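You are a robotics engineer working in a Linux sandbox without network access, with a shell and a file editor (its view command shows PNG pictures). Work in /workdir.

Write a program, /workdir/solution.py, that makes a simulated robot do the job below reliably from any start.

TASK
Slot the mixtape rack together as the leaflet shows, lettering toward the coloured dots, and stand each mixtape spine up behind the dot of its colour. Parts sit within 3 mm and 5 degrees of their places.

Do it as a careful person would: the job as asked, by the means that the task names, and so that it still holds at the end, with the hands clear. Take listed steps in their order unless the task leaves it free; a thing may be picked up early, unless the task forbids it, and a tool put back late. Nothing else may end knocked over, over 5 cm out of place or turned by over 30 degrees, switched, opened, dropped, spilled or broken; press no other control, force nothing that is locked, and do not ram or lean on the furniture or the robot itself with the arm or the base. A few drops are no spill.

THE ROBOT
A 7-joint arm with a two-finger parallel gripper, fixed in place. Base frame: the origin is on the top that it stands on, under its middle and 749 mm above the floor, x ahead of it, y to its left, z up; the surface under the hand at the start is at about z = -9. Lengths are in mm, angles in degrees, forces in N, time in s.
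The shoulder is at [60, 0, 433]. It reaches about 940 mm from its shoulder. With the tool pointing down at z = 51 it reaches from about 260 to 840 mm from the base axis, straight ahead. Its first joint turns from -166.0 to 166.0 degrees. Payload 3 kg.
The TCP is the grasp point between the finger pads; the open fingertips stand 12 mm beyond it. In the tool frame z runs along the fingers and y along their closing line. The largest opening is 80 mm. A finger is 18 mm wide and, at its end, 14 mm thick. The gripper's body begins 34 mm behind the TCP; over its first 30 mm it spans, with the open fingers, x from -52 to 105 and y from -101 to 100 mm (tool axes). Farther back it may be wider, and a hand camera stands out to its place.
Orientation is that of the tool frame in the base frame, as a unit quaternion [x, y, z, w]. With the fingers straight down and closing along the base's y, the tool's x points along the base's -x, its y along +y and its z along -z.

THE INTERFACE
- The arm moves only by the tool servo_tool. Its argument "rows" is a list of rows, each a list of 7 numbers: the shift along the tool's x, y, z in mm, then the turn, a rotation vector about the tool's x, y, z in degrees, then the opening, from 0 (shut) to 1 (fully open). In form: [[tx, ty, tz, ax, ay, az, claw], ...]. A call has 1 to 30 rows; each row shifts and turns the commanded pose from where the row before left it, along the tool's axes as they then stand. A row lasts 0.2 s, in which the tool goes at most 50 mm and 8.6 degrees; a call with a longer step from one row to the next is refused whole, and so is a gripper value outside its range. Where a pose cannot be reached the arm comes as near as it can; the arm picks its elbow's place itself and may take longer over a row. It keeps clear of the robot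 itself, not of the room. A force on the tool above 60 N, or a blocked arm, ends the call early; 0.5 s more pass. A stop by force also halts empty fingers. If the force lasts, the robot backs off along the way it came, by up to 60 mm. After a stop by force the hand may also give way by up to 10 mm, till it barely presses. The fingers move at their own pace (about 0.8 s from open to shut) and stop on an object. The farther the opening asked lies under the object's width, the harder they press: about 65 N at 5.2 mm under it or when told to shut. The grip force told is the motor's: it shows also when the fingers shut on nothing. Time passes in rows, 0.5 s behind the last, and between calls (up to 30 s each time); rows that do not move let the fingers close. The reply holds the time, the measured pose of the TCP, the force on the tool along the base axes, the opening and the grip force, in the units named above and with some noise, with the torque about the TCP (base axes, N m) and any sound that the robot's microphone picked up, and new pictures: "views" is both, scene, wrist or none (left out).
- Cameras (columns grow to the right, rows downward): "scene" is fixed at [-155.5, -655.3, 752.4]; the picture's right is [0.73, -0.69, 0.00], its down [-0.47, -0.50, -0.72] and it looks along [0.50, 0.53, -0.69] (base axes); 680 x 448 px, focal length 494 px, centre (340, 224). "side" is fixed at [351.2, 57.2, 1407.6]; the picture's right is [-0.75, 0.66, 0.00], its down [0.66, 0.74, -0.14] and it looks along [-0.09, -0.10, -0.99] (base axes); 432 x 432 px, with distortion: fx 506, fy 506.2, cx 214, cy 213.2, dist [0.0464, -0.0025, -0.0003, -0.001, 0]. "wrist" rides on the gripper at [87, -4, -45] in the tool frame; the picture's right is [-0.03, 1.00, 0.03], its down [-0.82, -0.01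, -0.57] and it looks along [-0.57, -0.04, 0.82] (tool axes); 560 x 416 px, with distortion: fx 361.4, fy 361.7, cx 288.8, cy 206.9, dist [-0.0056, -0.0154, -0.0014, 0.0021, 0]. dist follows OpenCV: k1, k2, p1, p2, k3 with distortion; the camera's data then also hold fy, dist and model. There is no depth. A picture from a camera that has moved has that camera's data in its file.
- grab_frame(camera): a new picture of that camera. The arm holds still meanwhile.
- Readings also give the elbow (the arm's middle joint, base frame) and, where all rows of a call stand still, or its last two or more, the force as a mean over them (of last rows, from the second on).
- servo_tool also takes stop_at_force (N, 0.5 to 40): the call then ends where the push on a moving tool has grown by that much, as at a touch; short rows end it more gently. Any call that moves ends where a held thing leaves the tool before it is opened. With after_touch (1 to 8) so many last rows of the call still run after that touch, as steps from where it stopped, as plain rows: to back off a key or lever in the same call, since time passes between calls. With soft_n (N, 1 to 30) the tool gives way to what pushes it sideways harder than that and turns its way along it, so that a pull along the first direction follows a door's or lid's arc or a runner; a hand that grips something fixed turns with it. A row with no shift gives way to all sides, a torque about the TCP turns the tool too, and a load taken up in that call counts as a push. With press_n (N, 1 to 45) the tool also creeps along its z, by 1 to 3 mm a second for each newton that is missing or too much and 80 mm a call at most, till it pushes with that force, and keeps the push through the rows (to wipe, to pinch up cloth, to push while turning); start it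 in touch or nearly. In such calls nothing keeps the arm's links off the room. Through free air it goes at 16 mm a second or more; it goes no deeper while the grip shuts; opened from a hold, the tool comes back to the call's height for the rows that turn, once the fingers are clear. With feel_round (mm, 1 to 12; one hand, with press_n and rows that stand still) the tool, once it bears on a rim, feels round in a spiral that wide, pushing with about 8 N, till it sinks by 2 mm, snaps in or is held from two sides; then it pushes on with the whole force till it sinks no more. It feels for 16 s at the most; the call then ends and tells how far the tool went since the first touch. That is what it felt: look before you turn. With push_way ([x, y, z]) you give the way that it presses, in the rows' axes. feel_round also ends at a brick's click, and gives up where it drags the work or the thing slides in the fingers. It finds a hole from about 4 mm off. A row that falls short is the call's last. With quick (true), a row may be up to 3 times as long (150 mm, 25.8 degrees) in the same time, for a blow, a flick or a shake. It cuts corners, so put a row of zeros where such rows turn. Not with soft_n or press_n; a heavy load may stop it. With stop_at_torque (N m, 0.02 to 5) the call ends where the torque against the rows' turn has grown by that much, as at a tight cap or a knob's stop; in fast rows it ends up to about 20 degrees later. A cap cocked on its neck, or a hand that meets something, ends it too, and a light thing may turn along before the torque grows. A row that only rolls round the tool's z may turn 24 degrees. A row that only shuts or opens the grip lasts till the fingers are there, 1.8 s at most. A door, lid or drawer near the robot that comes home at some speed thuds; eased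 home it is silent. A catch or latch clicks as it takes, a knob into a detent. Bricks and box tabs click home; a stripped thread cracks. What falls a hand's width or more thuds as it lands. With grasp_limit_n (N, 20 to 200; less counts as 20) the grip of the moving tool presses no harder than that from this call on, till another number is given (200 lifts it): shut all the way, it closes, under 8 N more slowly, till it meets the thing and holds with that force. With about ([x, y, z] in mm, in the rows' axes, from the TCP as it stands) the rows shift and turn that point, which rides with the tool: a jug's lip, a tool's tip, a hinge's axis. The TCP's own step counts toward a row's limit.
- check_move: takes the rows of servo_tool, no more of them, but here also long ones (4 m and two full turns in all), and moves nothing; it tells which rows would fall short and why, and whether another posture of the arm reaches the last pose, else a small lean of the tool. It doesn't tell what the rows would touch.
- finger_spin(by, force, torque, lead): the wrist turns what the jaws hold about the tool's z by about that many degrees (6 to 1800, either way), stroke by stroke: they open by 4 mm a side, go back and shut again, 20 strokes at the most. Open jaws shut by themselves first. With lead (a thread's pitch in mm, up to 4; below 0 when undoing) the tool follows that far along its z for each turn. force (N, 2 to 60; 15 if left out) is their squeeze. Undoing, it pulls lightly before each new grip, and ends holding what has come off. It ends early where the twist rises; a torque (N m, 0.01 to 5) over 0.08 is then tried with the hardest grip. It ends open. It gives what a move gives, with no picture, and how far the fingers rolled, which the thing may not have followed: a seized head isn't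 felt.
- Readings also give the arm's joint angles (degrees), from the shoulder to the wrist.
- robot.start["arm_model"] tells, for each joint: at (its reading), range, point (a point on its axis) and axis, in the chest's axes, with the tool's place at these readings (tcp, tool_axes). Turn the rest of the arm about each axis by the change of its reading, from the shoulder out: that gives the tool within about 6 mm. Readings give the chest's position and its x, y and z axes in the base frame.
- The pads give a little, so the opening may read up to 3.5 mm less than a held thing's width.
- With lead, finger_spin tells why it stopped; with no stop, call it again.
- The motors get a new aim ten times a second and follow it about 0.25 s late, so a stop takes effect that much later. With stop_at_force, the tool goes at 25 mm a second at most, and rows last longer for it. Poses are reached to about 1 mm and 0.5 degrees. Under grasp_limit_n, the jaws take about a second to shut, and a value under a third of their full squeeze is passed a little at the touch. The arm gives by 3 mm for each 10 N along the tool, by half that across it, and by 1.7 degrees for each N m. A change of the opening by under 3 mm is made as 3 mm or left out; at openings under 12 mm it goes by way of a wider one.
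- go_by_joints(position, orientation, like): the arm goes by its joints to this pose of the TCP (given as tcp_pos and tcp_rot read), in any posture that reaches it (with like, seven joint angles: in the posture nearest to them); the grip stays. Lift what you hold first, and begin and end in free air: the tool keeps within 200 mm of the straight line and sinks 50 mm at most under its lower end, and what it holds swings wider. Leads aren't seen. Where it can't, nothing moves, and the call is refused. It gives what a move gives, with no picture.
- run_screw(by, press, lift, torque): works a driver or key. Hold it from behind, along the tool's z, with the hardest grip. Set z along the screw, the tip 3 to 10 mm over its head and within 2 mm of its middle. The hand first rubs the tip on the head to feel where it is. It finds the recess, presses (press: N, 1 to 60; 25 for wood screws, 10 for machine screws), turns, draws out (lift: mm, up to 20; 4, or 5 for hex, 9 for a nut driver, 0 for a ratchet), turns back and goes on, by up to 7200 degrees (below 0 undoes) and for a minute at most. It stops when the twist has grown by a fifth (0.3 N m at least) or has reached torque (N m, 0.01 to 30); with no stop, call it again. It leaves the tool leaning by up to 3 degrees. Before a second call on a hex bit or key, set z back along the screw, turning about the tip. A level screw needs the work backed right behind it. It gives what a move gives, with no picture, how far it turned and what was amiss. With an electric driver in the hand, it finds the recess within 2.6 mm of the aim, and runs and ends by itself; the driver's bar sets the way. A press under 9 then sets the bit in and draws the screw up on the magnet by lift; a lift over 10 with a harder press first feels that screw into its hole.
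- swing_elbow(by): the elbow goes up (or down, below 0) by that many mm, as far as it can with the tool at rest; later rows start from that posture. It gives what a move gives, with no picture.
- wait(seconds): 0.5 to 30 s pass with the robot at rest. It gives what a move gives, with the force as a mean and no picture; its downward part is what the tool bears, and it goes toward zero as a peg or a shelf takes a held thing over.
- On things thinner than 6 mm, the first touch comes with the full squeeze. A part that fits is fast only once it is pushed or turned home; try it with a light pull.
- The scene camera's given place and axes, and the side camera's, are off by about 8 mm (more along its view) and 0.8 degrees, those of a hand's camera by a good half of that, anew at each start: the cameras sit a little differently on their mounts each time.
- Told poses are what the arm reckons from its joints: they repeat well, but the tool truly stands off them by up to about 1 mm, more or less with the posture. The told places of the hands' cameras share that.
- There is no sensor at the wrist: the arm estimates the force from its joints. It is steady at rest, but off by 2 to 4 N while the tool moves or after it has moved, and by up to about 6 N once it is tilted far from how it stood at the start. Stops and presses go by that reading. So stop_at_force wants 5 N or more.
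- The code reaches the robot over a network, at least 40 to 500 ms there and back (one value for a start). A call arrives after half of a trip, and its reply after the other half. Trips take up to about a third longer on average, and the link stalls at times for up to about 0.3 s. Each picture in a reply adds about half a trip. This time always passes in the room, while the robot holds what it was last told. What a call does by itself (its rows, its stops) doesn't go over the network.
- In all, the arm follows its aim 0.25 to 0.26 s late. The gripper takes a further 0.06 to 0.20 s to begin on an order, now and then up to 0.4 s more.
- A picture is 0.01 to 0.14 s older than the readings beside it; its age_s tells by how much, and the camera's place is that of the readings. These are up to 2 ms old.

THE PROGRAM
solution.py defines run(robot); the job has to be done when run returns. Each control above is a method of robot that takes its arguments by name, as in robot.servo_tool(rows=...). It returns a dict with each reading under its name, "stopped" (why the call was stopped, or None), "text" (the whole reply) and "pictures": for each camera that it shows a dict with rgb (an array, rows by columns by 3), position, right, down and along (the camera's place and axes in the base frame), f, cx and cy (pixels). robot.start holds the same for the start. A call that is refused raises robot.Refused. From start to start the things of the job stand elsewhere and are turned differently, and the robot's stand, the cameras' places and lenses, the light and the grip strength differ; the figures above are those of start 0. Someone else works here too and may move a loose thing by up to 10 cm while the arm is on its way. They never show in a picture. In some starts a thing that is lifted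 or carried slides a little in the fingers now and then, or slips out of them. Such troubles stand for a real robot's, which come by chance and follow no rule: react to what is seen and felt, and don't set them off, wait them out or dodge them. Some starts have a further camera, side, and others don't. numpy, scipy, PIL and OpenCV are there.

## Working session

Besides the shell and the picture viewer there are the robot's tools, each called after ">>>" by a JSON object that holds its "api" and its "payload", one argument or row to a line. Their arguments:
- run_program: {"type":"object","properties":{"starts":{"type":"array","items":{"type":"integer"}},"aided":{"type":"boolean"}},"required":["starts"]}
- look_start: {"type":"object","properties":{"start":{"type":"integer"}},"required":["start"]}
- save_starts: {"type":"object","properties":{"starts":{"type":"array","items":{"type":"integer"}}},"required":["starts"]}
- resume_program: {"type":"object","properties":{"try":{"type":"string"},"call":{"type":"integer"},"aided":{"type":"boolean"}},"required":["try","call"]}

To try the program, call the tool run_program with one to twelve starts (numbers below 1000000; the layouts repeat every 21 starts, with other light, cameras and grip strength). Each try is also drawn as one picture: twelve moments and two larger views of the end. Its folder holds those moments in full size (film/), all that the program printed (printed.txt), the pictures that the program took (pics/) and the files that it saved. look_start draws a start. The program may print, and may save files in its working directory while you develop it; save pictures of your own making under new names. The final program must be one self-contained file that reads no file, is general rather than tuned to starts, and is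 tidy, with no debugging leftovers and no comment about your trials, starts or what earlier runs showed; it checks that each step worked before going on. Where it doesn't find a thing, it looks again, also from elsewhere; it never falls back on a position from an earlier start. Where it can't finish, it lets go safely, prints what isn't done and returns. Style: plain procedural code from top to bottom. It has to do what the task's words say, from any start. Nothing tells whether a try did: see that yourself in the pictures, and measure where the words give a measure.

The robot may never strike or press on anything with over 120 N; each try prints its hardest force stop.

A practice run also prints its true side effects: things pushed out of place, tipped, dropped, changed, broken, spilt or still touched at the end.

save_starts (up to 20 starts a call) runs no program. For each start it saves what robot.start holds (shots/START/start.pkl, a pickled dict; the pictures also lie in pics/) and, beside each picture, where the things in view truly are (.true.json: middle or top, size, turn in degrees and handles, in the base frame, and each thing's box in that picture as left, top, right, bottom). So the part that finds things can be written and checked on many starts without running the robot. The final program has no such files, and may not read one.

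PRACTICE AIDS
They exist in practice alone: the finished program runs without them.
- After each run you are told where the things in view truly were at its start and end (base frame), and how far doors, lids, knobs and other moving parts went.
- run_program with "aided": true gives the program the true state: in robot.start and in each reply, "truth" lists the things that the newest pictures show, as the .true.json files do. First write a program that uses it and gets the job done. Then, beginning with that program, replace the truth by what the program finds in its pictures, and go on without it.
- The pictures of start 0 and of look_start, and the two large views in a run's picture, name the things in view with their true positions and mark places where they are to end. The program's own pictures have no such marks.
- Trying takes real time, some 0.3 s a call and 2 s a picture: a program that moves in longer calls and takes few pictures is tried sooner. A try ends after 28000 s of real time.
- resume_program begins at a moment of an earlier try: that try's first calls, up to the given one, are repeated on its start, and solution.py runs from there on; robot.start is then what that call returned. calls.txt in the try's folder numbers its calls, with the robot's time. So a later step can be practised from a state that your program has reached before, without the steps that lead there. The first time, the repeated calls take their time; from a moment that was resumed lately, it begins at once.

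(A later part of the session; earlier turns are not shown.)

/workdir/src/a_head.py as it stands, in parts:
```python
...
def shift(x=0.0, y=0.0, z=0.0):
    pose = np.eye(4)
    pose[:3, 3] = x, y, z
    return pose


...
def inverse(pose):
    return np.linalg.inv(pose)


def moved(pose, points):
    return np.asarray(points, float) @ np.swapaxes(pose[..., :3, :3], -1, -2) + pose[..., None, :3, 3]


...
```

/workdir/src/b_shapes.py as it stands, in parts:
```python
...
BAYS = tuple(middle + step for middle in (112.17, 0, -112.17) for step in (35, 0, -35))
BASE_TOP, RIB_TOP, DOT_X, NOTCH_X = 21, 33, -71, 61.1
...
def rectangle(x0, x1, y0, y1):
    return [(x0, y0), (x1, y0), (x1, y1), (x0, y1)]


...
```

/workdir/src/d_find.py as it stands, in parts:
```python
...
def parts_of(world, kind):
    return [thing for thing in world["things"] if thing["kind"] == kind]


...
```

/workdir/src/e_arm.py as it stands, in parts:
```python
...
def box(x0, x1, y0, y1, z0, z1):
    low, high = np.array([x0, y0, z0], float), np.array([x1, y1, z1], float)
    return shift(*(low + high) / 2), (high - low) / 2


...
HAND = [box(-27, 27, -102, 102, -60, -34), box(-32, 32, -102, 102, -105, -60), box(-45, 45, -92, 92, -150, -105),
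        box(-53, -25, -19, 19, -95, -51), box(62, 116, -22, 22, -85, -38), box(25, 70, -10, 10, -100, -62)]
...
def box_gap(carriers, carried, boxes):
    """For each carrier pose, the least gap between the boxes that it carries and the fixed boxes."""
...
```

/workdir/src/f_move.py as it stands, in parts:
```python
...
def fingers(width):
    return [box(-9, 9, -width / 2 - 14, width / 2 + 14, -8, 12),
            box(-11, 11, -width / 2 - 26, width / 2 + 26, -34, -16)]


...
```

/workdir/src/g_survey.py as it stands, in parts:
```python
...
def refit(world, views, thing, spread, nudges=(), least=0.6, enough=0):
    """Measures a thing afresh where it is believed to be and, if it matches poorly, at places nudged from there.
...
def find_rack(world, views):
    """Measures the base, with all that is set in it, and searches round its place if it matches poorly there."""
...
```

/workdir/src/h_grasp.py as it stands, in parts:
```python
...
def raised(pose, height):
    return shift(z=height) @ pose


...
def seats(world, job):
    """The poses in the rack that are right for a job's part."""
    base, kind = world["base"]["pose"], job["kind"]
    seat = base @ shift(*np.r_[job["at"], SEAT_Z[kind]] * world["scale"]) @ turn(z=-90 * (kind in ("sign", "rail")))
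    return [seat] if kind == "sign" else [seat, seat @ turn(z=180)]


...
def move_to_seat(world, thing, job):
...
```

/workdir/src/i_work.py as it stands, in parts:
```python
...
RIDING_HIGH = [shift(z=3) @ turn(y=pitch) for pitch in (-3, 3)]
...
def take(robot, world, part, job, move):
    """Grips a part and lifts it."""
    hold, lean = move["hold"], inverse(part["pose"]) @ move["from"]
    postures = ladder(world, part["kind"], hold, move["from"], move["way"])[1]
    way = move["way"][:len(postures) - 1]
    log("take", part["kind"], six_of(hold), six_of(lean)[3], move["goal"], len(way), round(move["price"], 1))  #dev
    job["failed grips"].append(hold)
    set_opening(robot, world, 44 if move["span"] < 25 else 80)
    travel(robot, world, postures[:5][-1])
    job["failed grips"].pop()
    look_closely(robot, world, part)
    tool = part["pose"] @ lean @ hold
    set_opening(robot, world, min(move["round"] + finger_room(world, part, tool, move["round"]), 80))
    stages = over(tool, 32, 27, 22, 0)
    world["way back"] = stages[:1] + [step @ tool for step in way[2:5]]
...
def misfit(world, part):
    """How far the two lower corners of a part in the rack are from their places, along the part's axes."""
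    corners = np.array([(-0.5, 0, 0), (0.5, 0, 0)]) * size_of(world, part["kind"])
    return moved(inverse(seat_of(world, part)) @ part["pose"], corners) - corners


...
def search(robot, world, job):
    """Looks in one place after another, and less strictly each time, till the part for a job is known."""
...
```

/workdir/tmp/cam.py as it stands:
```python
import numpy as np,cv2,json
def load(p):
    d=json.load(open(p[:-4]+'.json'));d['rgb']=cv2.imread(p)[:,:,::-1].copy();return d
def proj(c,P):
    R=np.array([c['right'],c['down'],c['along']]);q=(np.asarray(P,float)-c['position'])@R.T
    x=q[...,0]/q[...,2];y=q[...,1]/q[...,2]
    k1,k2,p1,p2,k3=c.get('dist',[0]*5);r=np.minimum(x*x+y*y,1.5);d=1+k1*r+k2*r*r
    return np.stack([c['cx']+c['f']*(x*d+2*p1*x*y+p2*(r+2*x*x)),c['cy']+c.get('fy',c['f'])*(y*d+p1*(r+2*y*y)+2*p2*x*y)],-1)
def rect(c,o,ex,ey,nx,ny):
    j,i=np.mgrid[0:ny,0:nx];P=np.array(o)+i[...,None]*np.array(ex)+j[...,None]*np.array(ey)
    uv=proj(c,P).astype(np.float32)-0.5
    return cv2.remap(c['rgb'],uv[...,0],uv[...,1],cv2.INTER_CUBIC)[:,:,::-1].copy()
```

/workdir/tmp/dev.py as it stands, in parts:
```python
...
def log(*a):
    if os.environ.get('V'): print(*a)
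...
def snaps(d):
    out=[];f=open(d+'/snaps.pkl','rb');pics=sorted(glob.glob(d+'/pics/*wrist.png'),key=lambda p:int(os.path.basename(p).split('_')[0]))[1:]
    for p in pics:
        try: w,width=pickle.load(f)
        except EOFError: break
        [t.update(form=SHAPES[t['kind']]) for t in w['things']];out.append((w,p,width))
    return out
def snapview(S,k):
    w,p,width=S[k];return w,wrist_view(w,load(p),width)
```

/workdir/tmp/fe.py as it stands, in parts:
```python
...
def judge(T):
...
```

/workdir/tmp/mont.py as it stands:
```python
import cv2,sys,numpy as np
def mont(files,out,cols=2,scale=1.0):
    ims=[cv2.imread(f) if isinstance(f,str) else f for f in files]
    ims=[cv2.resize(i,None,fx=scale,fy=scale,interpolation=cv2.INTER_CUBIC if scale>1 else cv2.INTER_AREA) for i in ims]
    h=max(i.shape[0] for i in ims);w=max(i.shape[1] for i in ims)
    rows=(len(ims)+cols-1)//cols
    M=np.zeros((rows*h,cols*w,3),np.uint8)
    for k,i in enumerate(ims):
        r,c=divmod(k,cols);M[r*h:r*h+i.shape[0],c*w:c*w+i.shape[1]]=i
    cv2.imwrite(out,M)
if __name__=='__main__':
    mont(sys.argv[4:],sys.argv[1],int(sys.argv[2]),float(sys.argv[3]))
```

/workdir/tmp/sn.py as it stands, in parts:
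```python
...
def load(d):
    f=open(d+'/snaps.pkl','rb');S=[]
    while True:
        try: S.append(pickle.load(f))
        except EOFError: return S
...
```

```bash
cd /workdir && cat > tmp/gz.py <<'E'
exec(open('tmp/dev.py').read())
rows=pickle.load(open('tmp/gx.pkl','rb'))
S={}
out=[]
for r in rows:
    if r['run'] not in S:
        f=open('runs/'+r['run']+'/snaps.pkl','rb');w=None
        for i in range(25): w,_=pickle.load(f)
        S[r['run']]=w['scale']
    s=S[r['run']]
    sign=(shift(NOTCH_X*s,0,79.7*s),np.array([3,185,50])*s)
    g=[box_gap([r['rel']],[h],[sign])[0] for h in HAND+fingers(16)]
    stop=raised(r['rel'],r['z'][0])
    c=moved(inverse(stop),[((NOTCH_X-3)*s,r['rel'][1,3],129.7*s),((NOTCH_X+3)*s,r['rel'][1,3],129.7*s)])[:,[0,2]]
    rel=r['rel'];cam='sign' if rel[0,0]>0 else 'dots'
    lean=np.degrees(np.arctan2(-rel[0,2],-rel[2,2]))
    out.append((c,r['z'][0]))
    if r['z'][0]>2.5: print(r['run'],r['bay'],cam,round(lean),round(rel[0,3]),'z',r['z'],'corner',c.round(0).tolist(),'gaps',np.round(g,0),'s %.2f'%s)
im=np.full((900,1300,3),255,np.uint8)
P=lambda x,z:(int(550+x*5),int(800+z*5))
for p,h in HAND+fingers(16): cv2.rectangle(im,P(p[0,3]-h[0],p[2,3]-h[2]),P(p[0,3]+h[0],p[2,3]+h[2]),(0,0,0))
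for c,z in sorted(out,key=lambda o:o[1]): cv2.line(im,P(*c[0]),P(*c[1]),(0,0,255) if z>2.5 else (0,170,0),2)
cv2.imwrite('tmp/gz.png',im)
E
python3 tmp/gz.py
```

```text
029_start54 1 dots 0 7 z [7.2, 0.2] corner [[-47.0, -34.0], [-53.0, -34.0]] gaps [ 20.  19.  63.   9. 109.  72.  38.  36.] s 0.93
029_start54 2 sign 10 7 z [6.8, -0.2] corner [[41.0, -43.0], [46.0, -44.0]] gaps [12. 12. 55. 64. 15. 12. 37. 31.] s 0.93
029_start54 3 sign 10 7 z [2.6, -0.4] corner [[40.0, -46.0], [45.0, -47.0]] gaps [13. 12. 55. 65. 15. 13. 37. 31.] s 0.93
031_start86 1 dots 10 -14 z [5.5, 0.0] corner [[-63.0, -49.0], [-69.0, -50.0]] gaps [ 35.  30.  52.   9. 124.  87.  60.  54.] s 0.98
031_start86 2 dots 10 -13 z [7.1, 1.0] corner [[-62.0, -47.0], [-68.0, -48.0]] gaps [ 34.  29.  53.   8. 123.  86.  59.  53.] s 0.98
031_start86 4 sign 10 7 z [6.9, 0.2] corner [[43.0, -44.0], [49.0, -45.0]] gaps [15. 10. 53. 67. 12. 10. 40. 33.] s 0.98
031_start86 7 dots -1 -6 z [7.3, 0.6] corner [[-63.0, -35.0], [-69.0, -35.0]] gaps [ 36.  33.  62.  11. 125.  90.  54.  52.] s 0.98
033_start91 4 dots 0 14 z [5.4, 1.4, 1.2, 0.9] corner [[-41.0, -36.0], [-46.0, -36.0]] gaps [ 14.  18.  63.  10. 103.  69.  32.  30.] s 0.95
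037_start120 5 dots 10 21 z [4.8, 4.8, 4.4, 4.6] corner [[-28.0, -44.0], [-34.0, -45.0]] gaps [ 0. 10. 55.  1. 90. 53. 26. 19.] s 0.99
037_start120 5 dots 10 21 z [4.1, 3.9, 3.5, 3.7] corner [[-29.0, -44.0], [-34.0, -45.0]] gaps [ 1. 10. 55.  2. 90. 54. 26. 19.] s 0.99
037_start121 2 sign -23 -9 z [5.4, 5.5, 2.6, 2.3] corner [[71.0, -8.0], [77.0, -6.0]] gaps [ 51.  56.  92. 106.  25.  49.  50.  59.] s 0.93
037_start122 5 sign 19 8 z [19.5] corner [[37.0, -36.0], [43.0, -38.0]] gaps [ 4.  4. 48. 56. 18.  5. 36. 26.] s 0.95
037_start122 5 sign 29 10 z [19.1] corner [[33.0, -34.0], [38.0, -37.0]] gaps [-4.  6. 51. 48. 22.  8. 33. 19.] s 0.95
037_start122 5 sign 30 10 z [17.6] corner [[32.0, -35.0], [37.0, -38.0]] gaps [-4.  6. 51. 48. 21.  8. 34. 19.] s 0.95
037_start122 5 sign 31 10 z [14.3] corner [[30.0, -37.0], [35.0, -40.0]] gaps [-4.  7. 52. 48. 22.  9. 33. 18.] s 0.95
037_start122 5 sign 32 11 z [12.5] corner [[28.0, -38.0], [33.0, -41.0]] gaps [-5.  7. 53. 47. 23. 10. 32. 17.] s 0.95
037_start122 5 sign 32 5 z [11.2] corner [[33.0, -42.0], [38.0, -45.0]] gaps [-0.  4. 49. 52. 16.  7. 39. 23.] s 0.95
037_start125 3 sign -26 -7 z [34.4] corner [[60.0, 22.0], [65.0, 24.0]] gaps [ 53.  60.  95. 108.  29.  53.  50.  60.] s 0.96
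037_start125 3 sign -26 -7 z [34.1] corner [[60.0, 21.0], [65.0, 24.0]] gaps [ 53.  60.  95. 108.  29.  53.  50.  60.] s 0.96
037_start130 8 sign -30 -28 z [6.0, 0.8] corner [[93.0, 10.0], [98.0, 13.0]] gaps [ 79.  88. 110. 133.  43.  67.  72.  84.] s 0.99
037_start131 8 sign -10 -20 z [5.3, -0.4] corner [[82.0, -24.0], [88.0, -23.0]] gaps [ 56.  56.  79. 111.   9.  34.  66.  69.] s 0.99
038_start1020 5 dots 10 13 z [4.1, 3.7, 3.0, 2.5] corner [[-34.0, -44.0], [-39.0, -45.0]] gaps [ 6. 12. 56.  2. 95. 58. 31. 24.] s 0.93
048_start138 5 dots 10 14 z [3.1, 3.1, 2.0] corner [[-33.0, -45.0], [-39.0, -46.0]] gaps [ 5. 12. 56.  2. 95. 58. 30. 24.] s 0.93
048_start140 5 dots 9 20 z [3.5, 3.7, 3.1, 2.3] corner [[-30.0, -44.0], [-36.0, -45.0]] gaps [ 3. 12. 56.  2. 92. 55. 27. 21.] s 0.98
048_start146 5 sign -30 -28 z [3.1, 0.8] corner [[92.0, 8.0], [97.0, 11.0]] gaps [ 77.  86. 110. 131.  43.  67.  70.  82.] s 0.96
048_start146 1 sign -30 0 z [3.1, 1.4] corner [[68.0, -6.0], [73.0, -3.0]] gaps [ 50.  58.  97. 103.  30.  54.  42.  54.] s 0.96
048_start146 7 sign -32 -7 z [2.6, 2.0] corner [[69.0, 9.0], [74.0, 12.0]] gaps [ 58.  68. 111. 111.  44.  68.  49.  62.] s 0.96
048_start147 3 sign 18 17 z [16.3] corner [[28.0, -35.0], [33.0, -37.0]] gaps [-4.  8. 53. 48. 28. 10. 26. 17.] s 0.94
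048_start148 4 dots -1 0 z [2.6] corner [[-56.0, -39.0], [-62.0, -39.0]] gaps [ 29.  30.  64.  10. 118.  81.  46.  45.] s 0.96
048_start148 6 dots 0 -1 z [2.8, -0.4] corner [[-56.0, -39.0], [-62.0, -39.0]] gaps [ 29.  25.  63.   9. 118.  82.  47.  45.] s 0.96
```

View /workdir/tmp/gz.png

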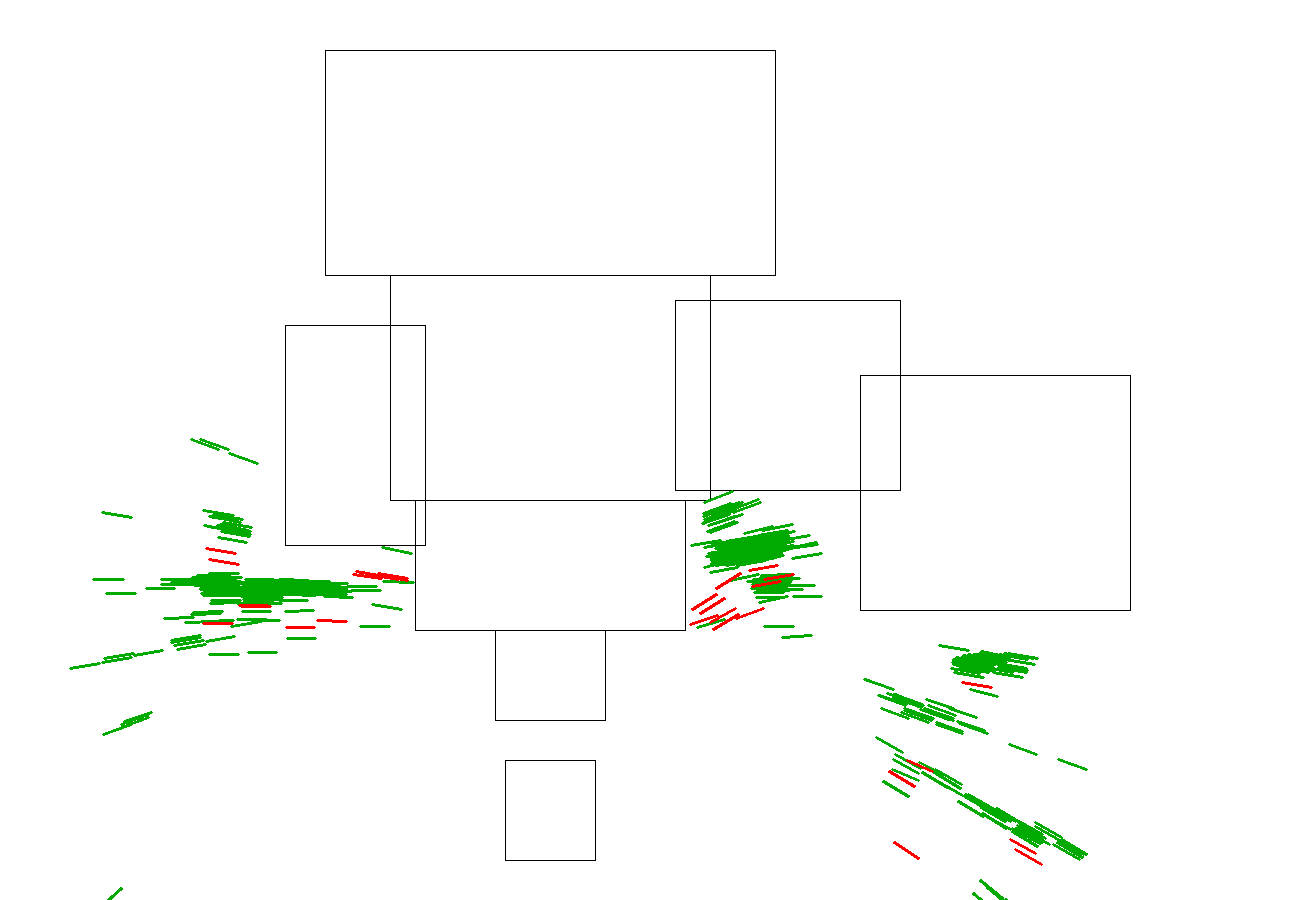

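```bash
cd /workdir && sed -i 's/if r\[.z.\]\[0\]>2.5: print/if c[0,0]<0 and c[0,0]>-58 and c[:,1].min()<-43.4: print/' tmp/gz.py && python3 tmp/gz.py | cut -c1-130
```

```text
031_start78 9 dots 0 7 z [-1.2] corner [[-51.0, -44.0], [-57.0, -44.0]] gaps [ 24.  21.  62.   8. 113.  77.  42.  40.] s 0.99
033_start90 1 dots 0 7 z [0.0] corner [[-49.0, -44.0], [-55.0, -44.0]] gaps [ 22.  20.  61.   7. 111.  76.  41.  38.] s 0.97
033_start93 3 dots 0 14 z [-0.8] corner [[-44.0, -44.0], [-50.0, -44.0]] gaps [ 17.  17.  62.   8. 106.  71.  35.  33.] s 1.00
033_start99 5 dots 10 21 z [0.1] corner [[-28.0, -49.0], [-34.0, -50.0]] gaps [ 1.  9. 54.  0. 90. 53. 26. 19.] s 0.99
034_start103 1 dots 1 7 z [-0.5] corner [[-49.0, -44.0], [-54.0, -44.0]] gaps [ 22.  18.  62.   8. 111.  75.  40.  38.] s 0.96
034_start103 7 dots 0 1 z [-0.1] corner [[-55.0, -43.0], [-61.0, -43.0]] gaps [ 28.  23.  62.   8. 117.  80.  46.  44.] s 0.96
034_start106 7 dots 0 0 z [-0.2] corner [[-55.0, -44.0], [-61.0, -44.0]] gaps [ 28.  27.  61.   7. 117.  82.  46.  44.] s 0.96
034_start112 7 dots 0 8 z [-0.5] corner [[-48.0, -44.0], [-53.0, -44.0]] gaps [ 20.  17.  62.   8. 110.  73.  39.  37.] s 0.95
037_start120 5 dots 10 21 z [4.8, 4.8, 4.4, 4.6] corner [[-28.0, -44.0], [-34.0, -45.0]] gaps [ 0. 10. 55.  1. 90. 53. 26. 19.] s 
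037_start120 5 dots 10 21 z [4.1, 3.9, 3.5, 3.7] corner [[-29.0, -44.0], [-34.0, -45.0]] gaps [ 1. 10. 55.  2. 90. 54. 26. 19.] s 
037_start127 4 dots 0 -1 z [-1.2] corner [[-56.0, -44.0], [-62.0, -44.0]] gaps [ 29.  28.  62.   9. 118.  83.  47.  45.] s 0.96
037_start129 5 dots 1 29 z [1.2, 1.0, 1.0, 0.9] corner [[-27.0, -44.0], [-33.0, -44.0]] gaps [ 0. 15. 60.  6. 89. 52. 19. 17.] s 0
038_start1014 6 dots 0 8 z [-0.3] corner [[-48.0, -44.0], [-54.0, -44.0]] gaps [ 21.  19.  61.   7. 110.  75.  39.  37.] s 0.97
038_start1020 5 dots 10 13 z [4.1, 3.7, 3.0, 2.5] corner [[-34.0, -44.0], [-39.0, -45.0]] gaps [ 6. 12. 56.  2. 95. 58. 31. 24.] s
048_start138 5 dots 10 14 z [3.1, 3.1, 2.0] corner [[-33.0, -45.0], [-39.0, -46.0]] gaps [ 5. 12. 56.  2. 95. 58. 30. 24.] s 0.93
048_start140 5 dots 9 20 z [3.5, 3.7, 3.1, 2.3] corner [[-30.0, -44.0], [-36.0, -45.0]] gaps [ 3. 12. 56.  2. 92. 55. 27. 21.] s 0
```

```bash
cd /workdir && grep -n "SPREAD" src/*.py; sed -n '/^def refit/,/^def [a-z_]*(/p' src/*.py | head -60; sed -n '/^def take_stock/,/^def look_round/p' src/g_survey.py
```

```text
src/c_fit.py:74:MOUNT_SPREAD = np.array([4, 4, 6, 0.7, 0.7, 0.7])
src/c_fit.py:186:    spread = np.concatenate([np.r_[MOUNT_SPREAD, 0.05] * (1 if calibrate else 1e-5)]
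src/d_find.py:4:STANDING_SPREAD = {kind: (6, 6, 0.7, 0.15 if kind == "tape" else 2, 0.3, 3) for kind in COUNT}
src/d_find.py:5:SEATED_SPREAD = {kind: (2, 1, 0.3, 0.7, 0.3, 1) if kind == "tape" else (2, 2, 2, 2, 1.5, 1.5) for kind in COUNT}
src/d_find.py:6:FALLEN_SPREAD = (6, 6, 6, 6, 6, 6)
src/d_find.py:7:BASE_SPREAD = (20, 20, 40, 0.15, 0.15, 3)
src/d_find.py:8:RACK_SPREAD = (2, 2, 0.7, 0.1, 0.1, 0.7)
src/d_find.py:118:        found.append((likeness.max(), guess(kind, poses[likeness.argmax()], STANDING_SPREAD[kind])))
src/d_find.py:211:    return [guess(part["kind"], part["pose"] @ change, FALLEN_SPREAD) for change in changes[1:]]
src/d_find.py:224:            found.append((likeness.max(), guess(kind, poses[likeness.argmax()], FALLEN_SPREAD)))
src/g_survey.py:74:    base, hits = guess("base", world["kit"], BASE_SPREAD), []
src/g_survey.py:78:            alone = guess("base", pose @ turn(z=180 * (apart(pose, world["kit"])[1] > 90)), BASE_SPREAD)
src/g_survey.py:208:    if refit(world, views, base, RACK_SPREAD, AROUND, 0.77) is not False:
src/g_survey.py:224:    if not (refit(world, views, base, RACK_SPREAD, nudges, 0.5)
src/g_survey.py:225:            or refit(world, views, base, RACK_SPREAD, (), 0.35, 900)):
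src/g_survey.py:231:    found = refit(world, views, part, STANDING_SPREAD[part["kind"]], AROUND[:4], least, 30)
src/g_survey.py:232:    if found is False and refit(world, views, part, FALLEN_SPREAD, LEANS, least, 60):
src/g_survey.py:235:    return found or refit(world, views, part, STANDING_SPREAD[part["kind"]], AROUND[:4], 0.66, 30)
src/g_survey.py:245:            found = refit(world, views, part, FALLEN_SPREAD, LEANS, least - 0.03, 30)
src/i_work.py:80:    if views and not refit(world, views, board, STANDING_SPREAD[board["kind"]], LENGTHWISE):
src/i_work.py:130:        spread, nudges, least = STANDING_SPREAD[part["kind"]], AROUND + LENGTHWISE, 0.7
src/i_work.py:264:    if not (views and refit(world, views, part, FALLEN_SPREAD, nudges, world["good match"] - 0.05)):
src/i_work.py:346:    seen = refit(world, views, part, SEATED_SPREAD[part["kind"]], tilts)
def refit(world, views, thing, spread, nudges=(), least=0.6, enough=0):
    """Measures a thing afresh where it is believed to be and, if it matches poorly, at places nudged from there.

    Tells whether it was found, or None if the pictures don't show enough of it. What is set in the base goes with it.
    """
    whole = thing is world["base"]
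    rides = [other is thing or bool(whole and other.get("job")) for other in world["things"]]
    others = [other for other, along in zip(world["things"], rides) if not along]
    form = rack_shape(world) if whole else thing["form"]
    pivot = guess(thing["kind"], thing["pose"], 0, thing["held"])["pivot"]
    first = best = None
    for nudge in [np.eye(4), *nudges]:
        attempt = dict(guess(thing["kind"], thing["pose"] @ pivot @ nudge @ inverse(pivot), spread, thing["held"]),
                       form=form)
        fit(world, [dict(view) for view in views], [attempt], others,
            (12, 8, 5, 3, 2) if thing["held"] else (7, 4, 3, 2, 2))
        if first is None:
            first = best = attempt
        elif evidence(attempt) > evidence(best) + 0.04 * best["shown"] + 0.7:
            best = attempt if not thing["held"] or has_slid(first, attempt) else best
        if first["match"] > 0.87 or attempt["shown"] < 2 or (thing["held"] and best["match"] > 0.95):
            break
    log("  refit", thing["kind"], "held" * thing["held"], six_of(inverse(thing["pose"] @ pivot) @ best["pose"] @ pivot), round(best["match"], 2), round(best["shown"]))  #dev
    if best["match"] < least or best["shown"] < enough:
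        return None if best["shown"] < max(enough, 15) else False
    change = best["pose"] @ inverse(thing["pose"])
    for other in itertools.compress(world["things"], rides):
        other["pose"] = change @ other["pose"]
    return True


def find_rack(world, views):
def take_stock(world, views, least):
    """Brings what is known about the rack and the loose parts into line with new pictures."""
    find_rack(world, views)
    for part in world["things"][1:]:
        if part.get("job"):
            found = part["kind"] != "tape" or refit(world, views, part, (2, 1, 1, 0.7, 1, 1), RIDING_HIGH, 0.45)
        elif part.get("fallen"):
            found = refit(world, views, part, FALLEN_SPREAD, LEANS, least - 0.03, 30)
        else:
            found = still_standing(world, views, part, least)
        if found is False:
            forget(world, part)
    find_parts(world, views, least, 50)


def read_tapes(world, views):
    """Adds to what is known of each mixtape's colour, from the rims of its spine and ends."""
    along, rim = np.linspace(-0.47, 0.47, 24), (-0.35, 0.35)
    patches = [(along, rim, [1]), ([-0.5], rim, 0.6 + along / 2), ([0.5], rim, 0.6 + along / 2)]
    for tape in parts_of(world, "tape"):
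        for patch in patches + [(along, [side], [0.92]) for side in (-0.5, 0.5) if tape.get("fallen")]:
            tape["colours"] = tape.get("colours", []) + patch_colours(world, views, face_points(world, tape, *patch))


def right_way_up(world, views, tape):
    """A mixtape that has fallen, with its frame set so that z points away from its label and to its spine."""
    turned = dict(tape, pose=tape["pose"] @ shift(z=size_of(world, "tape")[2]) @ turn(y=180))
    return max((tape, turned), key=lambda one: max(lettering(world, views, one, side) or 0 for side in (-1, 1))
               + 0.3 * one["pose"][2, 2] ** 3)


def look_round(robot, world, point, bearings, least):
```

```bash
cd /workdir && grep -H "refit tape held" runs/0{29,31,33,34,37,38,48}_*/log.txt | python3 -c "
import sys,re,numpy as np
n=0
for l in sys.stdin:
    v=np.array(re.search(r'\[([^\]]*)\]',l).group(1).split(),float);n+=1
    if np.linalg.norm(v[:3])>2.5 or abs(v[4])>2.5: print(l.strip()[5:].replace('/log.txt:  refit tape held',''))
print(n)"
```

```text
029_start54 [0.5 0.2 0.4 -0.0 -2.8 -0.1] 0.94 11
029_start70 [-1.0 0.3 -4.3 -0.0 0.0 0.0] 0.93 19
031_start72 [-0.1 -0.0 -7.7 0.0 -0.7 -0.0] 0.75 5
031_start72 [-0.3 0.3 1.3 0.0 -4.1 0.0] 0.87 15
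031_start78 [1.2 -0.0 -4.5 0.0 2.3 0.0] 0.85 6
031_start86 [0.2 -0.2 -0.3 0.1 3.7 -0.0] 1.0 20
033_start91 [-0.1 0.1 -3.9 0.0 -1.8 -0.1] 0.92 20
033_start95 [-0.8 -0.3 0.0 0.0 -4.8 0.0] 1.0 16
033_start97 [0.5 -0.1 -5.2 0.0 0.2 0.0] 0.89 19
033_start97 [0.1 0.1 -3.0 0.1 0.1 0.1] 0.88 18
033_start98 [0.5 -0.1 -5.5 -0.1 2.7 0.0] 0.97 19
033_start98 [-0.1 -0.1 -10.4 0.0 0.0 0.0] 0.91 18
033_start99 [0.0 0.0 -3.8 -0.0 -4.1 -0.0] 0.86 16
034_start101 [-6.5 0.0 0.7 0.1 0.0 0.3] 0.37 20
034_start105 [-7.5 -0.7 -0.0 0.2 -0.0 0.1] 0.96 5
034_start105 [-0.9 0.1 -3.1 0.0 -1.0 -0.0] 0.93 6
034_start105 [-3.0 4.0 0.3 0.1 -0.5 0.2] 0.74 15
034_start112 [-3.6 -0.1 -0.1 0.4 2.3 0.1] 0.99 17
037_start120 [0.0 0.1 -4.5 0.1 2.5 -0.1] 0.93 18
037_start121 [-1.6 -1.1 -1.2 -0.0 -2.6 0.1] 0.89 14
037_start121 [1.2 0.9 -10.5 0.0 0.5 -0.1] 0.94 13
037_start121 [-0.6 0.0 -9.3 0.0 0.2 -0.0] 1.0 19
037_start122 [3.1 0.1 -9.2 -0.0 10.3 -0.0] 0.82 12
037_start122 [-2.8 -0.2 -0.2 -0.1 -0.1 0.0] 0.72 20
037_start122 [-7.1 -0.6 -0.4 -0.1 0.1 0.1] 0.66 19
037_start123 [-1.0 0.0 -2.8 0.0 0.7 -0.0] 0.86 19
037_start124 [-0.0 -0.5 -5.3 -0.1 0.8 0.1] 0.94 20
037_start125 [0.5 0.3 -2.8 -0.2 -0.3 -0.0] 0.92 17
037_start125 [0.4 -0.1 -1.1 -0.1 -4.1 0.3] 0.88 23
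037_start125 [-0.8 0.2 -8.1 0.2 -0.6 0.1] 0.8 28
038_start1016 [0.9 -0.1 -2.7 -0.1 2.4 -0.1] 0.9 18
038_start1018 [-4.2 0.4 -0.3 -0.2 -3.2 0.1] 0.94 17
038_start1019 [0.1 0.0 -3.5 0.1 2.2 -0.0] 0.9 19
038_start1022 [0.5 0.3 -8.1 -0.0 1.9 -0.1] 0.98 19
038_start1025 [0.3 0.2 -1.4 -0.0 3.2 0.1] 1.0 19
048_start144 [-3.0 0.2 -2.4 -0.0 6.1 0.1] 0.99 22
048_start144 [-0.8 -0.3 -10.2 0.1 -0.0 -0.1] 0.92 21
048_start145 [2.3 0.3 -9.8 -0.0 -0.2 0.0] 0.96 17
048_start145 [-0.2 0.2 -9.1 0.0 -1.6 0.1] 0.96 23
048_start145 [0.5 0.2 -0.1 1.2 -2.6 0.0] 0.98 18
048_start145 [-0.0 -0.3 -1.9 -0.0 2.6 0.0] 0.98 18
048_start146 [-0.1 0.4 -10.0 0.0 1.8 -0.0] 0.96 8
048_start146 [0.1 -0.3 -10.1 0.0 4.0 -0.0] 1.0 19
048_start147 [0.9 -0.1 -4.3 -0.1 3.4 0.2] 0.92 21
048_start147 [2.2 -0.2 0.3 -0.0 7.7 0.0] 0.6 17
048_start147 [-0.5 0.4 -14.5 -0.2 -0.9 0.4] 0.87 25
048_start147 [1.8 -0.4 -1.7 0.0 1.4 -0.4] 1.0 18
1185
```

```bash
cd /workdir && python3 - <<'E'
import pickle,numpy as np
rows=pickle.load(open('tmp/gx.pkl','rb'))
for r in sorted(rows,key=lambda r:r['z'][0]):
    if len(r['z'])>1: print(r['run'],r['bay'],r['z'],np.round(r.get('true',[]),1),end=' | ')
E
```

```text
035_start112 8 [0.7, 0.3] [-0.9  0.3  0.5] | 035_start104 7 [0.8, 1.0, 0.8, -1.6] [] | 033_start99 7 [1.0, 0.4] [-0.1 -0.1  0.8] | 033_start95 3 [1.1, 0.8] [0.4 0.1 0.2] | 035_start104 4 [1.1, 0.7] [] | 035_start112 5 [1.2, 1.2, 1.2, 1.1] [-1.  -0.   0.5] | 037_start129 5 [1.2, 1.0, 1.0, 0.9] [] | 038_start1018 2 [1.2, 0.6] [] | 034_start112 2 [1.3, 0.1] [] | 034_start111 2 [1.4, 0.7] [-1.  -0.2  0.2] | 035_start104 1 [1.4, 1.4, 1.3, 0.6] [] | 034_start112 3 [1.5, 0.5] [] | 035_start107 2 [1.5, 1.2, 1.5, 1.4] [ 0.8 -0.  -0. ] | 035_start116 5 [1.5, 1.6, 1.5, 1.4] [ 0.9 -0.1  0.2] | 031_start85 2 [1.6, 1.2, 1.2, 0.9] []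 | 035_start108 1 [1.6, 1.1, 1.1, 1.1] [ 1.1 -0.1  0.9] | 034_start116 3 [1.9, 1.5, 1.5, 1.7] [] | 035_start112 3 [1.9, 1.1] [ 1.  -0.2 -0.5] | 034_start107 7 [2.2, -0.8] [] | 035_start112 2 [2.2, 1.4, 1.1] [-0.  -0.2 -0.5] | 037_start125 1 [2.2, 2.1, 2.2, 2.1] [] | 037_start125 3 [2.3, -0.7] [] | 038_start1016 9 [2.3, 0.9] [ 0.1 -0.6  0.3] | 029_start54 3 [2.6, -0.4] [] | 048_start146 7 [2.6, 2.0] [0.6 0.2 1.3] | 048_start148 6 [2.8, -0.4] [-0.7 -0.2 -0.5] | 048_start138 5 [3.1, 3.1, 2.0] [ 3.3  0.6 -0.1] | 048_start146 5 [3.1, 0.8] [0.  0.1 0.3] | 048_start146 1 [3.1, 1.4] [-2.1 -0.1  0.3] | 048_start140 5 [3.5, 3.7, 3.1, 2.3] [] | 037_start120 5 [4.1, 3.9, 3.5, 3.7] [] | 038_start1020 5 [4.1, 3.7, 3.0, 2.5] [] | 037_start120 5 [4.8, 4.8, 4.4, 4.6] [] | 037_start131 8 [5.3, -0.4] [] | 033_start91 4 [5.4, 1.4, 1.2, 0.9] [-1.2  0.7 -0.4] | 037_start121 2 [5.4, 5.5, 2.6, 2.3] [] | 031_start86 1 [5.5, 0.0] [] | 037_start130 8 [6.0, 0.8] [] | 029_start54 2 [6.8, -0.2] [] | 031_start86 4 [6.9, 0.2] [] | 031_start86 2 [7.1, 1.0] [] | 029_start54 1 [7.2, 0.2] [] | 031_start86 7 [7.3, 0.6] [] | 
```

```bash
cd /workdir && cat tmp/sc.py; echo ------; cat tmp/ts.py; ls -t tmp | head -20; sed -n '/^def find_rack/,/^def still_standing/p' src/g_survey.py
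```

```text
exec(open('tmp/dev.py').read())
import copy,fe
V={'now':((2,1,1,.7,1,1),RIDING_HIGH,None),
   'wide':((4,2,4,2,3,2),RIDING_HIGH,None),
   'joint':((4,2,4,2,3,2),(),1)}
R={k:[] for k in V}
for d in sum([sorted(glob.glob('runs/'+a+'*')) for a in sys.argv[1:]],[]):
    S=snaps(d);N,E,_=fe.judge(pickle.load(open(d+'/end.pkl','rb')));E=E[7:]
    for name,(sp,nud,joint) in V.items():
        w=copy.copy(S[-1][0]);w['things']=[dict(t) for t in w['things']];w['base']=w['things'][0]
        views=[snapview(S,k)[1] for k in (-3,-2,-1)]
        find_rack(w,views);T=sorted(parts_of(w,'tape'),key=lambda t:-t['bay'])
        for t in T: t['pose']=seat_of(w,t)
        if joint:
            for t in w['things']: t.update(guess(t['kind'],t['pose'],sp if t['kind']=='tape' else RACK_SPREAD if t['kind']=='base' else (1,1,1,.5,.5,.5)))
            fit(w,views,w['things'],reaches=(6,4,3,2,2))
        else:
            for t in T: refit(w,views,t,sp,nud,0.45)
        M=np.array([w['base']['pose'][:3,:3].T@(bounds(w,t)[0]-bounds(w,dict(t,pose=seat_of(w,t)))[0])[:3,3] for t in T])
        R[name].append(np.c_[M,E])
        if os.environ.get('P'): print(d,name,'\n',np.c_[M,E].T.round(1))
for k,r in R.items():
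    r=np.vstack(r);D=r[:,:3]-r[:,3:]
    print(k,'bias',D.mean(0),'rms',D.std(0),'max',abs(D).max(0),'slope',[np.polyfit(r[:,3+i],r[:,i],1)[0].round(2) for i in (0,2)])
------
import glob,re,sys,numpy as np
Z=[];M=[];S=[];T=0
for f in sorted(sum([glob.glob('runs/%s_*/log.txt'%a) for a in sys.argv[1:]],[])):
    kind=None;want=False
    for l in open(f):
        if l.startswith('take '): kind=l.split()[1]
        if kind!='tape': continue
        m=re.match(r'\s+end \[([^\]]*)\] (\S+)',l)
        if m: Z.append(-float(m.group(1).split()[2]));S.append(m.group(2)!='None');want=True
        m=re.match(r'\s+misfit \[([^\]]*)\]',l)
        if m and want: M.append([float(x) for x in m.group(1).split()]);want=False
        T+="doesn't sit right" in l
Z=np.array(Z);M=np.array(M)
print(len(Z),'stopped',np.mean(S).round(2),'left',np.percentile(Z,[1,5,25,50,75,90,95,99]).round(1),'sit wrong',T)
print('misfit',np.percentile(abs(M),[50,90,99,100],axis=0).round(1))
gz.png
gz.py
gy.py
gx.pkl
gx.py
sc.py
cs.py
fe.py
ts.py
m.png
probe.py
final_039.py
lint.py
src_bak_038
devtail.py
e1.py
t2.py
t1.py
hr.py
hb.py
def find_rack(world, views):
    """Measures the base, with all that is set in it, and searches round its place if it matches poorly there."""
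    base = world["base"]
    if refit(world, views, base, RACK_SPREAD, AROUND, 0.77) is not False:
        return
    trace(views)
    form = rack_shape(world)
    points = moved(placed(world, base, None), form["points"][::16])
    tangents = form["tangents"][::16] @ base["pose"][:3, :3].T
    seen = [visible(world, view, points, [dict(base, form=form)]) for view in views]
    shifts = np.array([shift(x, y) for x, y in itertools.product(range(-114, 115, 3), repeat=2)
                       if np.hypot(x, y) < 115])
    found = []
    for angle in np.arange(-30, 31, 1.5):
        changes = base["pose"] @ shifts @ turn(z=angle) @ inverse(base["pose"])
        likeness = sum(support(view, changes, points[some], tangents[some])[0].sum(1)
                       for view, some in zip(views, seen))
        found.append((likeness.max(), shifts[likeness.argmax()] @ turn(z=angle)))
    nudges = [nudge for _, nudge in sorted(found, key=lambda entry: -entry[0])[:4]]
    if not (refit(world, views, base, RACK_SPREAD, nudges, 0.5)
            or refit(world, views, base, RACK_SPREAD, (), 0.35, 900)):
        raise Trouble("the rack can't be found again")


def still_standing(world, views, part, least):
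```

```bash
cd /workdir && cat > tmp/gc2.py <<'E'
exec(open('tmp/dev.py').read())
import re,collections
def desc(w,job,m):
    if not m: return None
    rel=inverse(w['base']['pose'])@seats(w,job)[m['goal']]@m['hold']
    return ('sign' if rel[0,0]>0 else 'dots',round(np.degrees(np.arctan2(-rel[0,2],-rel[2,2]))),round(rel[0,3]))
C=collections.Counter()
for d in sum([sorted(glob.glob('runs/'+a+'*')) for a in sys.argv[1:]],[]):
    S=snaps(d);L=open(d+'/log.txt').read().split('\n');n=0
    for l in L:
        if l.startswith(' snap'): n=int(l.split()[1])
        if l.startswith('take tape') and n<len(S):
            w=S[n][0];w['posture']=S[n-1][0]['posture']
            p=min([t for t in w['things'] if t['kind']=='tape'],key=lambda t:np.linalg.norm(moved(inverse(t['pose']),[w['tool'][:3,3]])[0]*[.2,1,0]))
            if p.get('fallen') or p['held']: continue
            job=dict(kind='tape',at=(0,p['bay']));job['failed grips']=[]
            R=[]
            for z in (-51,-47):
                HAND[3]=box(-53,-25,-19,19,-95,z);m=move_to_seat(w,p,job);R.append((desc(w,job,m),m and round(m['price'],1)))
            C[R[0][0]==R[1][0]]+=1
            if R[0][0]!=R[1][0]: print(d[5:],BAYS.index(p['bay'])+1,*[(a,float(b or -1)) for a,b in R],flush=True)
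print(C)
E
(timeout 560 python3 tmp/gc2.py 037 > tmp/o1.txt & timeout 560 python3 tmp/gc2.py 038 048_start138 048_start140 > tmp/o2.txt; wait); cat tmp/o1.txt tmp/o2.txt
```

```text
037_start120 5 (('dots', 10, 21), 11.3) (('sign', 10, 14), 12.0)
037_start121 1 (('dots', 0, 7), 1.5) (('sign', 0, 7), 1.6)
037_start121 3 (('dots', 0, 0), 1.1) (('sign', 0, 7), 1.2)
037_start121 7 (('dots', 0, 7), 1.2) (('sign', 0, 7), 1.2)
037_start122 7 (('dots', 0, 14), 3.1) (('sign', 10, 7), 3.8)
037_start122 9 (('dots', 0, 7), 1.8) (('dots', 0, -14), 2.6)
037_start123 1 (('dots', 0, 7), 10.1) (('sign', 0, 14), 10.4)
037_start123 6 (('dots', 0, 0), 2.2) (('dots', 0, -7), 2.7)
037_start123 7 (('dots', 0, 0), 1.4) (('dots', 0, -7), 1.8)
037_start123 7 (('dots', 0, 0), 1.4) (('dots', 0, -7), 1.8)
037_start123 9 (('dots', 0, 0), 1.1) (('dots', 0, -14), 1.4)
037_start123 9 (('dots', 0, 0), 1.1) (('dots', 0, -14), 1.4)
037_start124 1 (('dots', 0, 0), 10.2) (('dots', 20, -28), 10.5)
037_start124 6 (('dots', 0, 7), 2.1) (('dots', 0, -7), 2.3)
037_start124 7 (('dots', 0, 0), 1.4) (('dots', 0, -7), 1.8)
037_start127 4 (('dots', 0, 0), 1.3) (('dots', 0, -7), 1.4)
037_start127 6 (('dots', 0, 0), 1.2) (('dots', 0, -7), 1.3)
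037_start127 7 (('dots', 0, 0), 1.1) (('dots', 0, -7), 1.1)
037_start127 9 (('dots', 0, 0), 0.8) (('dots', 0, -7), 0.9)
037_start128 6 (('dots', 0, 14), 3.5) (('sign', 10, 7), 4.4)
037_start129 6 (('dots', 0, 7), 2.6) (('dots', 0, -7), 3.1)
Counter({True: 90, False: 21})
038_start1014 1 (('dots', 0, 7), 10.6) (('dots', 0, -7), 11.1)
038_start1015 4 (('dots', 0, 14), 3.0) (('sign', 10, 7), 4.2)
038_start1015 7 (('dots', 0, 0), 1.2) (('dots', 0, -7), 1.2)
038_start1015 9 (('dots', 0, 0), 0.8) (('dots', 0, -7), 1.1)
038_start1016 4 (('dots', 0, 21), 4.4) (('sign', 10, 7), 4.5)
038_start1016 5 (('dots', 0, 7), 2.3) (('dots', 0, -7), 2.8)
038_start1020 1 (('dots', 0, 7), 10.3) (('dots', 20, -28), 10.9)
038_start1020 5 (('dots', 10, 14), 10.9) (('sign', 10, 14), 10.9)
038_start1020 5 (('dots', 10, 14), 9.6) (('sign', 10, 14), 9.7)
038_start1020 9 (('dots', 0, 0), 0.9) (('dots', 0, -14), 2.0)
038_start1021 3 (('dots', 0, 0), 1.0) (('dots', 0, -7), 1.4)
038_start1021 4 (('dots', 0, 0), 1.0) (('dots', 0, -7), 1.4)
038_start1021 7 (('dots', 0, 0), 0.9) (('dots', 0, -7), 1.3)
038_start1021 9 (('dots', 0, 0), 0.7) (('dots', 0, -7), 1.1)
038_start1022 5 (('dots', 10, 21), 9.7) (('sign', 10, 14), 9.9)
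038_start1025 7 (('dots', 0, 14), 3.1) (('sign', 10, 7), 4.5)
038_start1025 9 (('dots', 0, 7), 1.6) (('dots', 0, -14), 2.8)
038_start1025 9 (('dots', 0, 7), 1.5) (('dots', 0, -7), 2.4)
048_start138 1 (('dots', 0, 7), 10.2) (('sign', 0, 14), 10.8)
048_start138 5 (('dots', 10, 14), 9.5) (('sign', 10, 14), 9.8)
048_start138 6 (('dots', 0, 0), 2.0) (('dots', 0, -7), 2.6)
048_start138 7 (('dots', 0, 0), 1.1) (('dots', 0, -7), 1.7)
048_start138 9 (('dots', 0, 0), 0.8) (('dots', 0, -14), 1.4)
048_start140 5 (('dots', 10, 21), 9.4) (('sign', 10, 14), 10.6)
048_start140 7 (('dots', 0, 14), 3.7) (('sign', 10, 7), 4.2)
048_start140 9 (('dots', 0, 7), 2.2) (('dots', 0, -7), 2.2)
Counter({True: 110, False: 26})
```

```bash
cd /workdir && python3 tmp/fe.py 048 | cut -c1-150 | head -9; time python3 tmp/sc.py 048_start138 048_start146 048_start148 048_start144 2>&1 | tail -4
```

```text
048_start138 teal 3.4 [ 3.3  0.6 -0.1] purple 1.1 [-0.9  0.7 -0.1] yaw 1.0 est 2.4 <<<<
048_start140 teal 2.9 [-0.1  0.2  2.9] blue 2.3 [-1.1 -0.5  1.9] yaw 1.0 est 2.4 <<<<
048_start143 pink 1.7 [ 0.4 -0.4  1.6] teal 1.6 [-0.2 -0.2  1.6] yaw 1.0 est 2.0 
048_start144 green 2.6 [-0.  -0.   2.6] teal 2.1 [-1.3 -0.   1.6] yaw 1.0 est 1.7 <<<<
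048_start145 orange 3.5 [-1.2 -0.3  3.3] green 3.3 [0.4 0.4 3.3] yaw 1.0 est 2.4 <<<<
048_start146 blue 4.4 [ 0.8 -0.3  4.3] pink 3.4 [0.4 0.8 3.3] yaw 1.0 est 2.6 <<<<
048_start147 teal 3.0 [-0.2  0.1  3. ] blue 2.4 [-1.3  0.1  2. ] yaw 1.0 est 2.4 <<<<
048_start148 green 2.5 [-0.3  0.5  2.5] white 2.5 [-0.1  0.3  2.5] yaw 1.0 est 2.4 
8 rms
now bias [ 0.06 -0.02 -0.49] rms [0.39 0.45 0.62] max [0.91 1.18 2.2 ] slope [np.float64(0.84), np.float64(0.57)]
wide bias [-0.01 -0.03 -0.26] rms [0.43 0.53 0.69] max [0.94 1.37 1.68] slope [np.float64(0.88), np.float64(0.76)]
joint bias [-0.19 -0.16  0.67] rms [0.75 0.49 0.46] max [4.22 1.11 1.64] slope [np.float64(0.31), np.float64(0.73)]
real	0m41.898s
user	0m41.939s
sys	0m0.080s
```

```bash
cd /workdir && cp -r src tmp/src_bak_039 && grep -h FINAL runs/0{33,34,35,37,38}_*/log.txt | python3 -c "
import sys,re,numpy as np
V=[np.array(re.search(r'\[([^\]]*)\]',l).group(1).split(),float) for l in sys.stdin]
print(sorted(float(v.max()) for v in V if len(v)))"
cat > tmp/sc2.py <<'E'
exec(open('tmp/dev.py').read())
import copy,fe
for d in sum([sorted(glob.glob('runs/'+a+'*')) for a in sys.argv[1:]],[]):
    S=snaps(d);o=[]
    for sp,ks in (((4,2,4,2,3,2),(-3,-2,-1)),((3,1.2,3,1,2,1),(-3,-2,-1))):
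        w=copy.copy(S[-1][0]);w['things']=[dict(t) for t in w['things']];w['base']=w['things'][0]
        views=[snapview(S,k)[1] for k in ks]
        find_rack(w,views);T=sorted([t for t in parts_of(w,'tape') if t.get('job')],key=lambda t:-t['bay'])
        for t in T: refit(w,views,t,sp,RIDING_HIGH,0.45)
        M=np.array([misfit(w,t) for t in T]);n=np.linalg.norm(M.mean(1),axis=1)
        o+=['|',n.max().round(1),M[n.argmax()].mean(0).round(1),abs(M).max().round(1),M[...,2].max().round(1)]
    E=pickle.load(open(d+'/end.pkl','rb'));J=E and fe.judge(E)
    print(d[5:],*o,'true',J and np.linalg.norm(J[1][7:],axis=1).max().round(1),flush=True)
E
(timeout 560 python3 tmp/sc2.py 034 035 > tmp/o1.txt 2>&1 & timeout 560 python3 tmp/sc2.py 038 048 > tmp/o2.txt 2>&1; wait); cat tmp/o1.txt tmp/o2.txt
```

```text
[0.7, 0.7, 0.7, 0.7, 0.7, 0.7, 0.7, 0.7, 0.8, 0.8, 0.8, 0.9, 1.0, 1.0, 1.0, 1.0, 1.0, 1.0, 1.0, 1.0, 1.1, 1.1, 1.1, 1.1, 1.1, 1.1, 1.1, 1.1, 1.1, 1.2, 1.2, 1.2, 1.2, 1.2, 1.2, 1.2, 1.3, 1.3, 1.3, 1.3, 1.3, 1.3, 1.3, 1.4, 1.4, 1.4, 1.4, 1.4, 1.4, 1.4, 1.5, 1.5, 1.5, 1.5, 1.5, 1.5, 1.5, 1.5, 1.6, 1.6, 1.6, 1.6, 1.6, 1.7, 1.7, 1.7, 1.7, 1.7, 1.7, 1.7, 1.8, 1.8, 1.9, 1.9, 1.9, 2.0, 2.0, 2.1, 2.1, 2.2, 2.3, 2.4, 2.4, 2.4, 2.7, 3.4, 4.1, 4.3]
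034_start101 | 2.4 [-1.7  0.4  1.6] 2.0 2.0 | 2.3 [-1.7  0.   1.5] 1.9 1.9 true 1.6
034_start102 | 1.7 [-1.5 -0.1  0.7] 1.8 0.8 | 1.7 [-1.6 -0.2  0.6] 1.7 0.8 true 2.1
034_start103 | 1.3 [-0.5 -1.2 -0.1] 1.7 1.4 | 1.2 [-1.  -0.4 -0.5] 1.3 1.3 true 1.4
034_start104 | 1.7 [ 0.3  0.4 -1.6] 1.7 0.1 | 1.6 [ 0.2  0.1 -1.6] 1.7 0.1 true 211.3
034_start105 | 1.7 [-0.4 -0.6 -1.5] 2.0 1.5 | 1.6 [-0.3 -0.6 -1.5] 1.9 1.5 true 367.4
034_start106 | 2.1 [-1.4  0.2 -1.6] 2.0 -0.1 | 2.1 [-1.4  0.1 -1.5] 2.0 -0.1 true 1.4
034_start107 | 1.8 [ 0.1 -0.5 -1.7] 2.3 1.7 | 1.5 [ 0.1 -0.2 -1.5] 2.0 1.7 true None
Traceback (most recent call last):
  File "/workdir/tmp/sc2.py", line 10, in <module>
    M=np.array([misfit(w,t) for t in T]);n=np.linalg.norm(M.mean(1),axis=1)
                                                          ~~~~~~^^^
numpy.exceptions.AxisError: axis 1 is out of bounds for array of dimension 1
038_start1014 | 1.4 [ 1.1  0.6 -0.5] 1.7 0.0 | 1.3 [ 1.1  0.5 -0.6] 1.6 -0.0 true 1.1
038_start1015 | 2.4 [ 1.1 -0.5  2. ] 2.6 2.6 | 2.3 [ 1.1 -0.4  2. ] 2.6 2.6 true 0.9
038_start1016 | 1.6 [ 0.3 -1.5 -0.2] 2.4 0.7 | 1.3 [ 0.6 -1.1  0.3] 2.0 0.7 true 1.5
038_start1017 | 2.1 [-1.4 -0.2 -1.5] 1.6 0.6 | 2.1 [-1.3  0.4 -1.6] 1.6 0.5 true 1.1
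038_start1018 | 2.1 [ 2.   0.7 -0.3] 2.0 0.4 | 2.1 [ 2.   0.7 -0.3] 2.0 0.4 true 191.2
038_start1019 | 1.3 [ 1.3 -0.1  0.1] 1.3 1.3 | 1.2 [ 1.2 -0.1  0.1] 1.3 1.3 true 1.5
038_start1020 | 2.7 [1.5 0.5 2.2] 3.0 3.0 | 2.6 [1.5 0.3 2.1] 2.8 2.8 true 1.5
038_start1021 | 1.5 [-0.8 -0.4 -1.2] 1.8 0.5 | 1.5 [-0.8 -0.4 -1.2] 1.6 0.5 true 1.3
038_start1022 | 2.4 [ 2.1 -0.5 -1. ] 2.1 0.3 | 2.4 [ 2.1 -0.8 -1. ] 2.1 0.3 true 2.0
038_start1025 | 1.5 [-1.1  0.  -1. ] 1.4 0.2 | 1.5 [-1.1 -0.  -1. ] 1.2 0.2 true 1.5
048_start138 | 2.5 [ 2.3  0.2 -0.8] 2.3 2.0 | 3.6 [ 3.4  0.4 -0.9] 3.4 1.9 true 3.4
048_start140 | 2.9 [1.1 0.2 2.6] 3.7 3.7 | 2.9 [1.1 0.3 2.6] 3.7 3.7 true 2.9
048_start143 | 2.7 [1.  0.6 2.4] 3.2 3.2 | 2.6 [1.  0.5 2.3] 3.1 3.1 true 1.7
048_start144 | 2.0 [-1.1  1.1  1.3] 2.2 2.2 | 2.1 [-1.1  1.2  1.3] 2.1 2.1 true 2.6
048_start145 | 2.8 [0.9 0.2 2.7] 3.1 3.1 | 2.8 [0.9 0.2 2.6] 3.0 3.0 true 3.5
048_start146 | 2.7 [-0.1 -0.6  2.6] 3.8 3.8 | 2.7 [-0.1 -0.7  2.6] 3.7 3.7 true 4.4
048_start147 | 2.9 [1.6 0.1 2.4] 3.7 3.7 | 2.8 [1.5 0.  2.4] 3.7 3.7 true 3.0
048_start148 | 2.8 [0.8 0.6 2.7] 2.9 2.9 | 2.8 [0.2 0.4 2.8] 2.9 2.9 true 2.5
```

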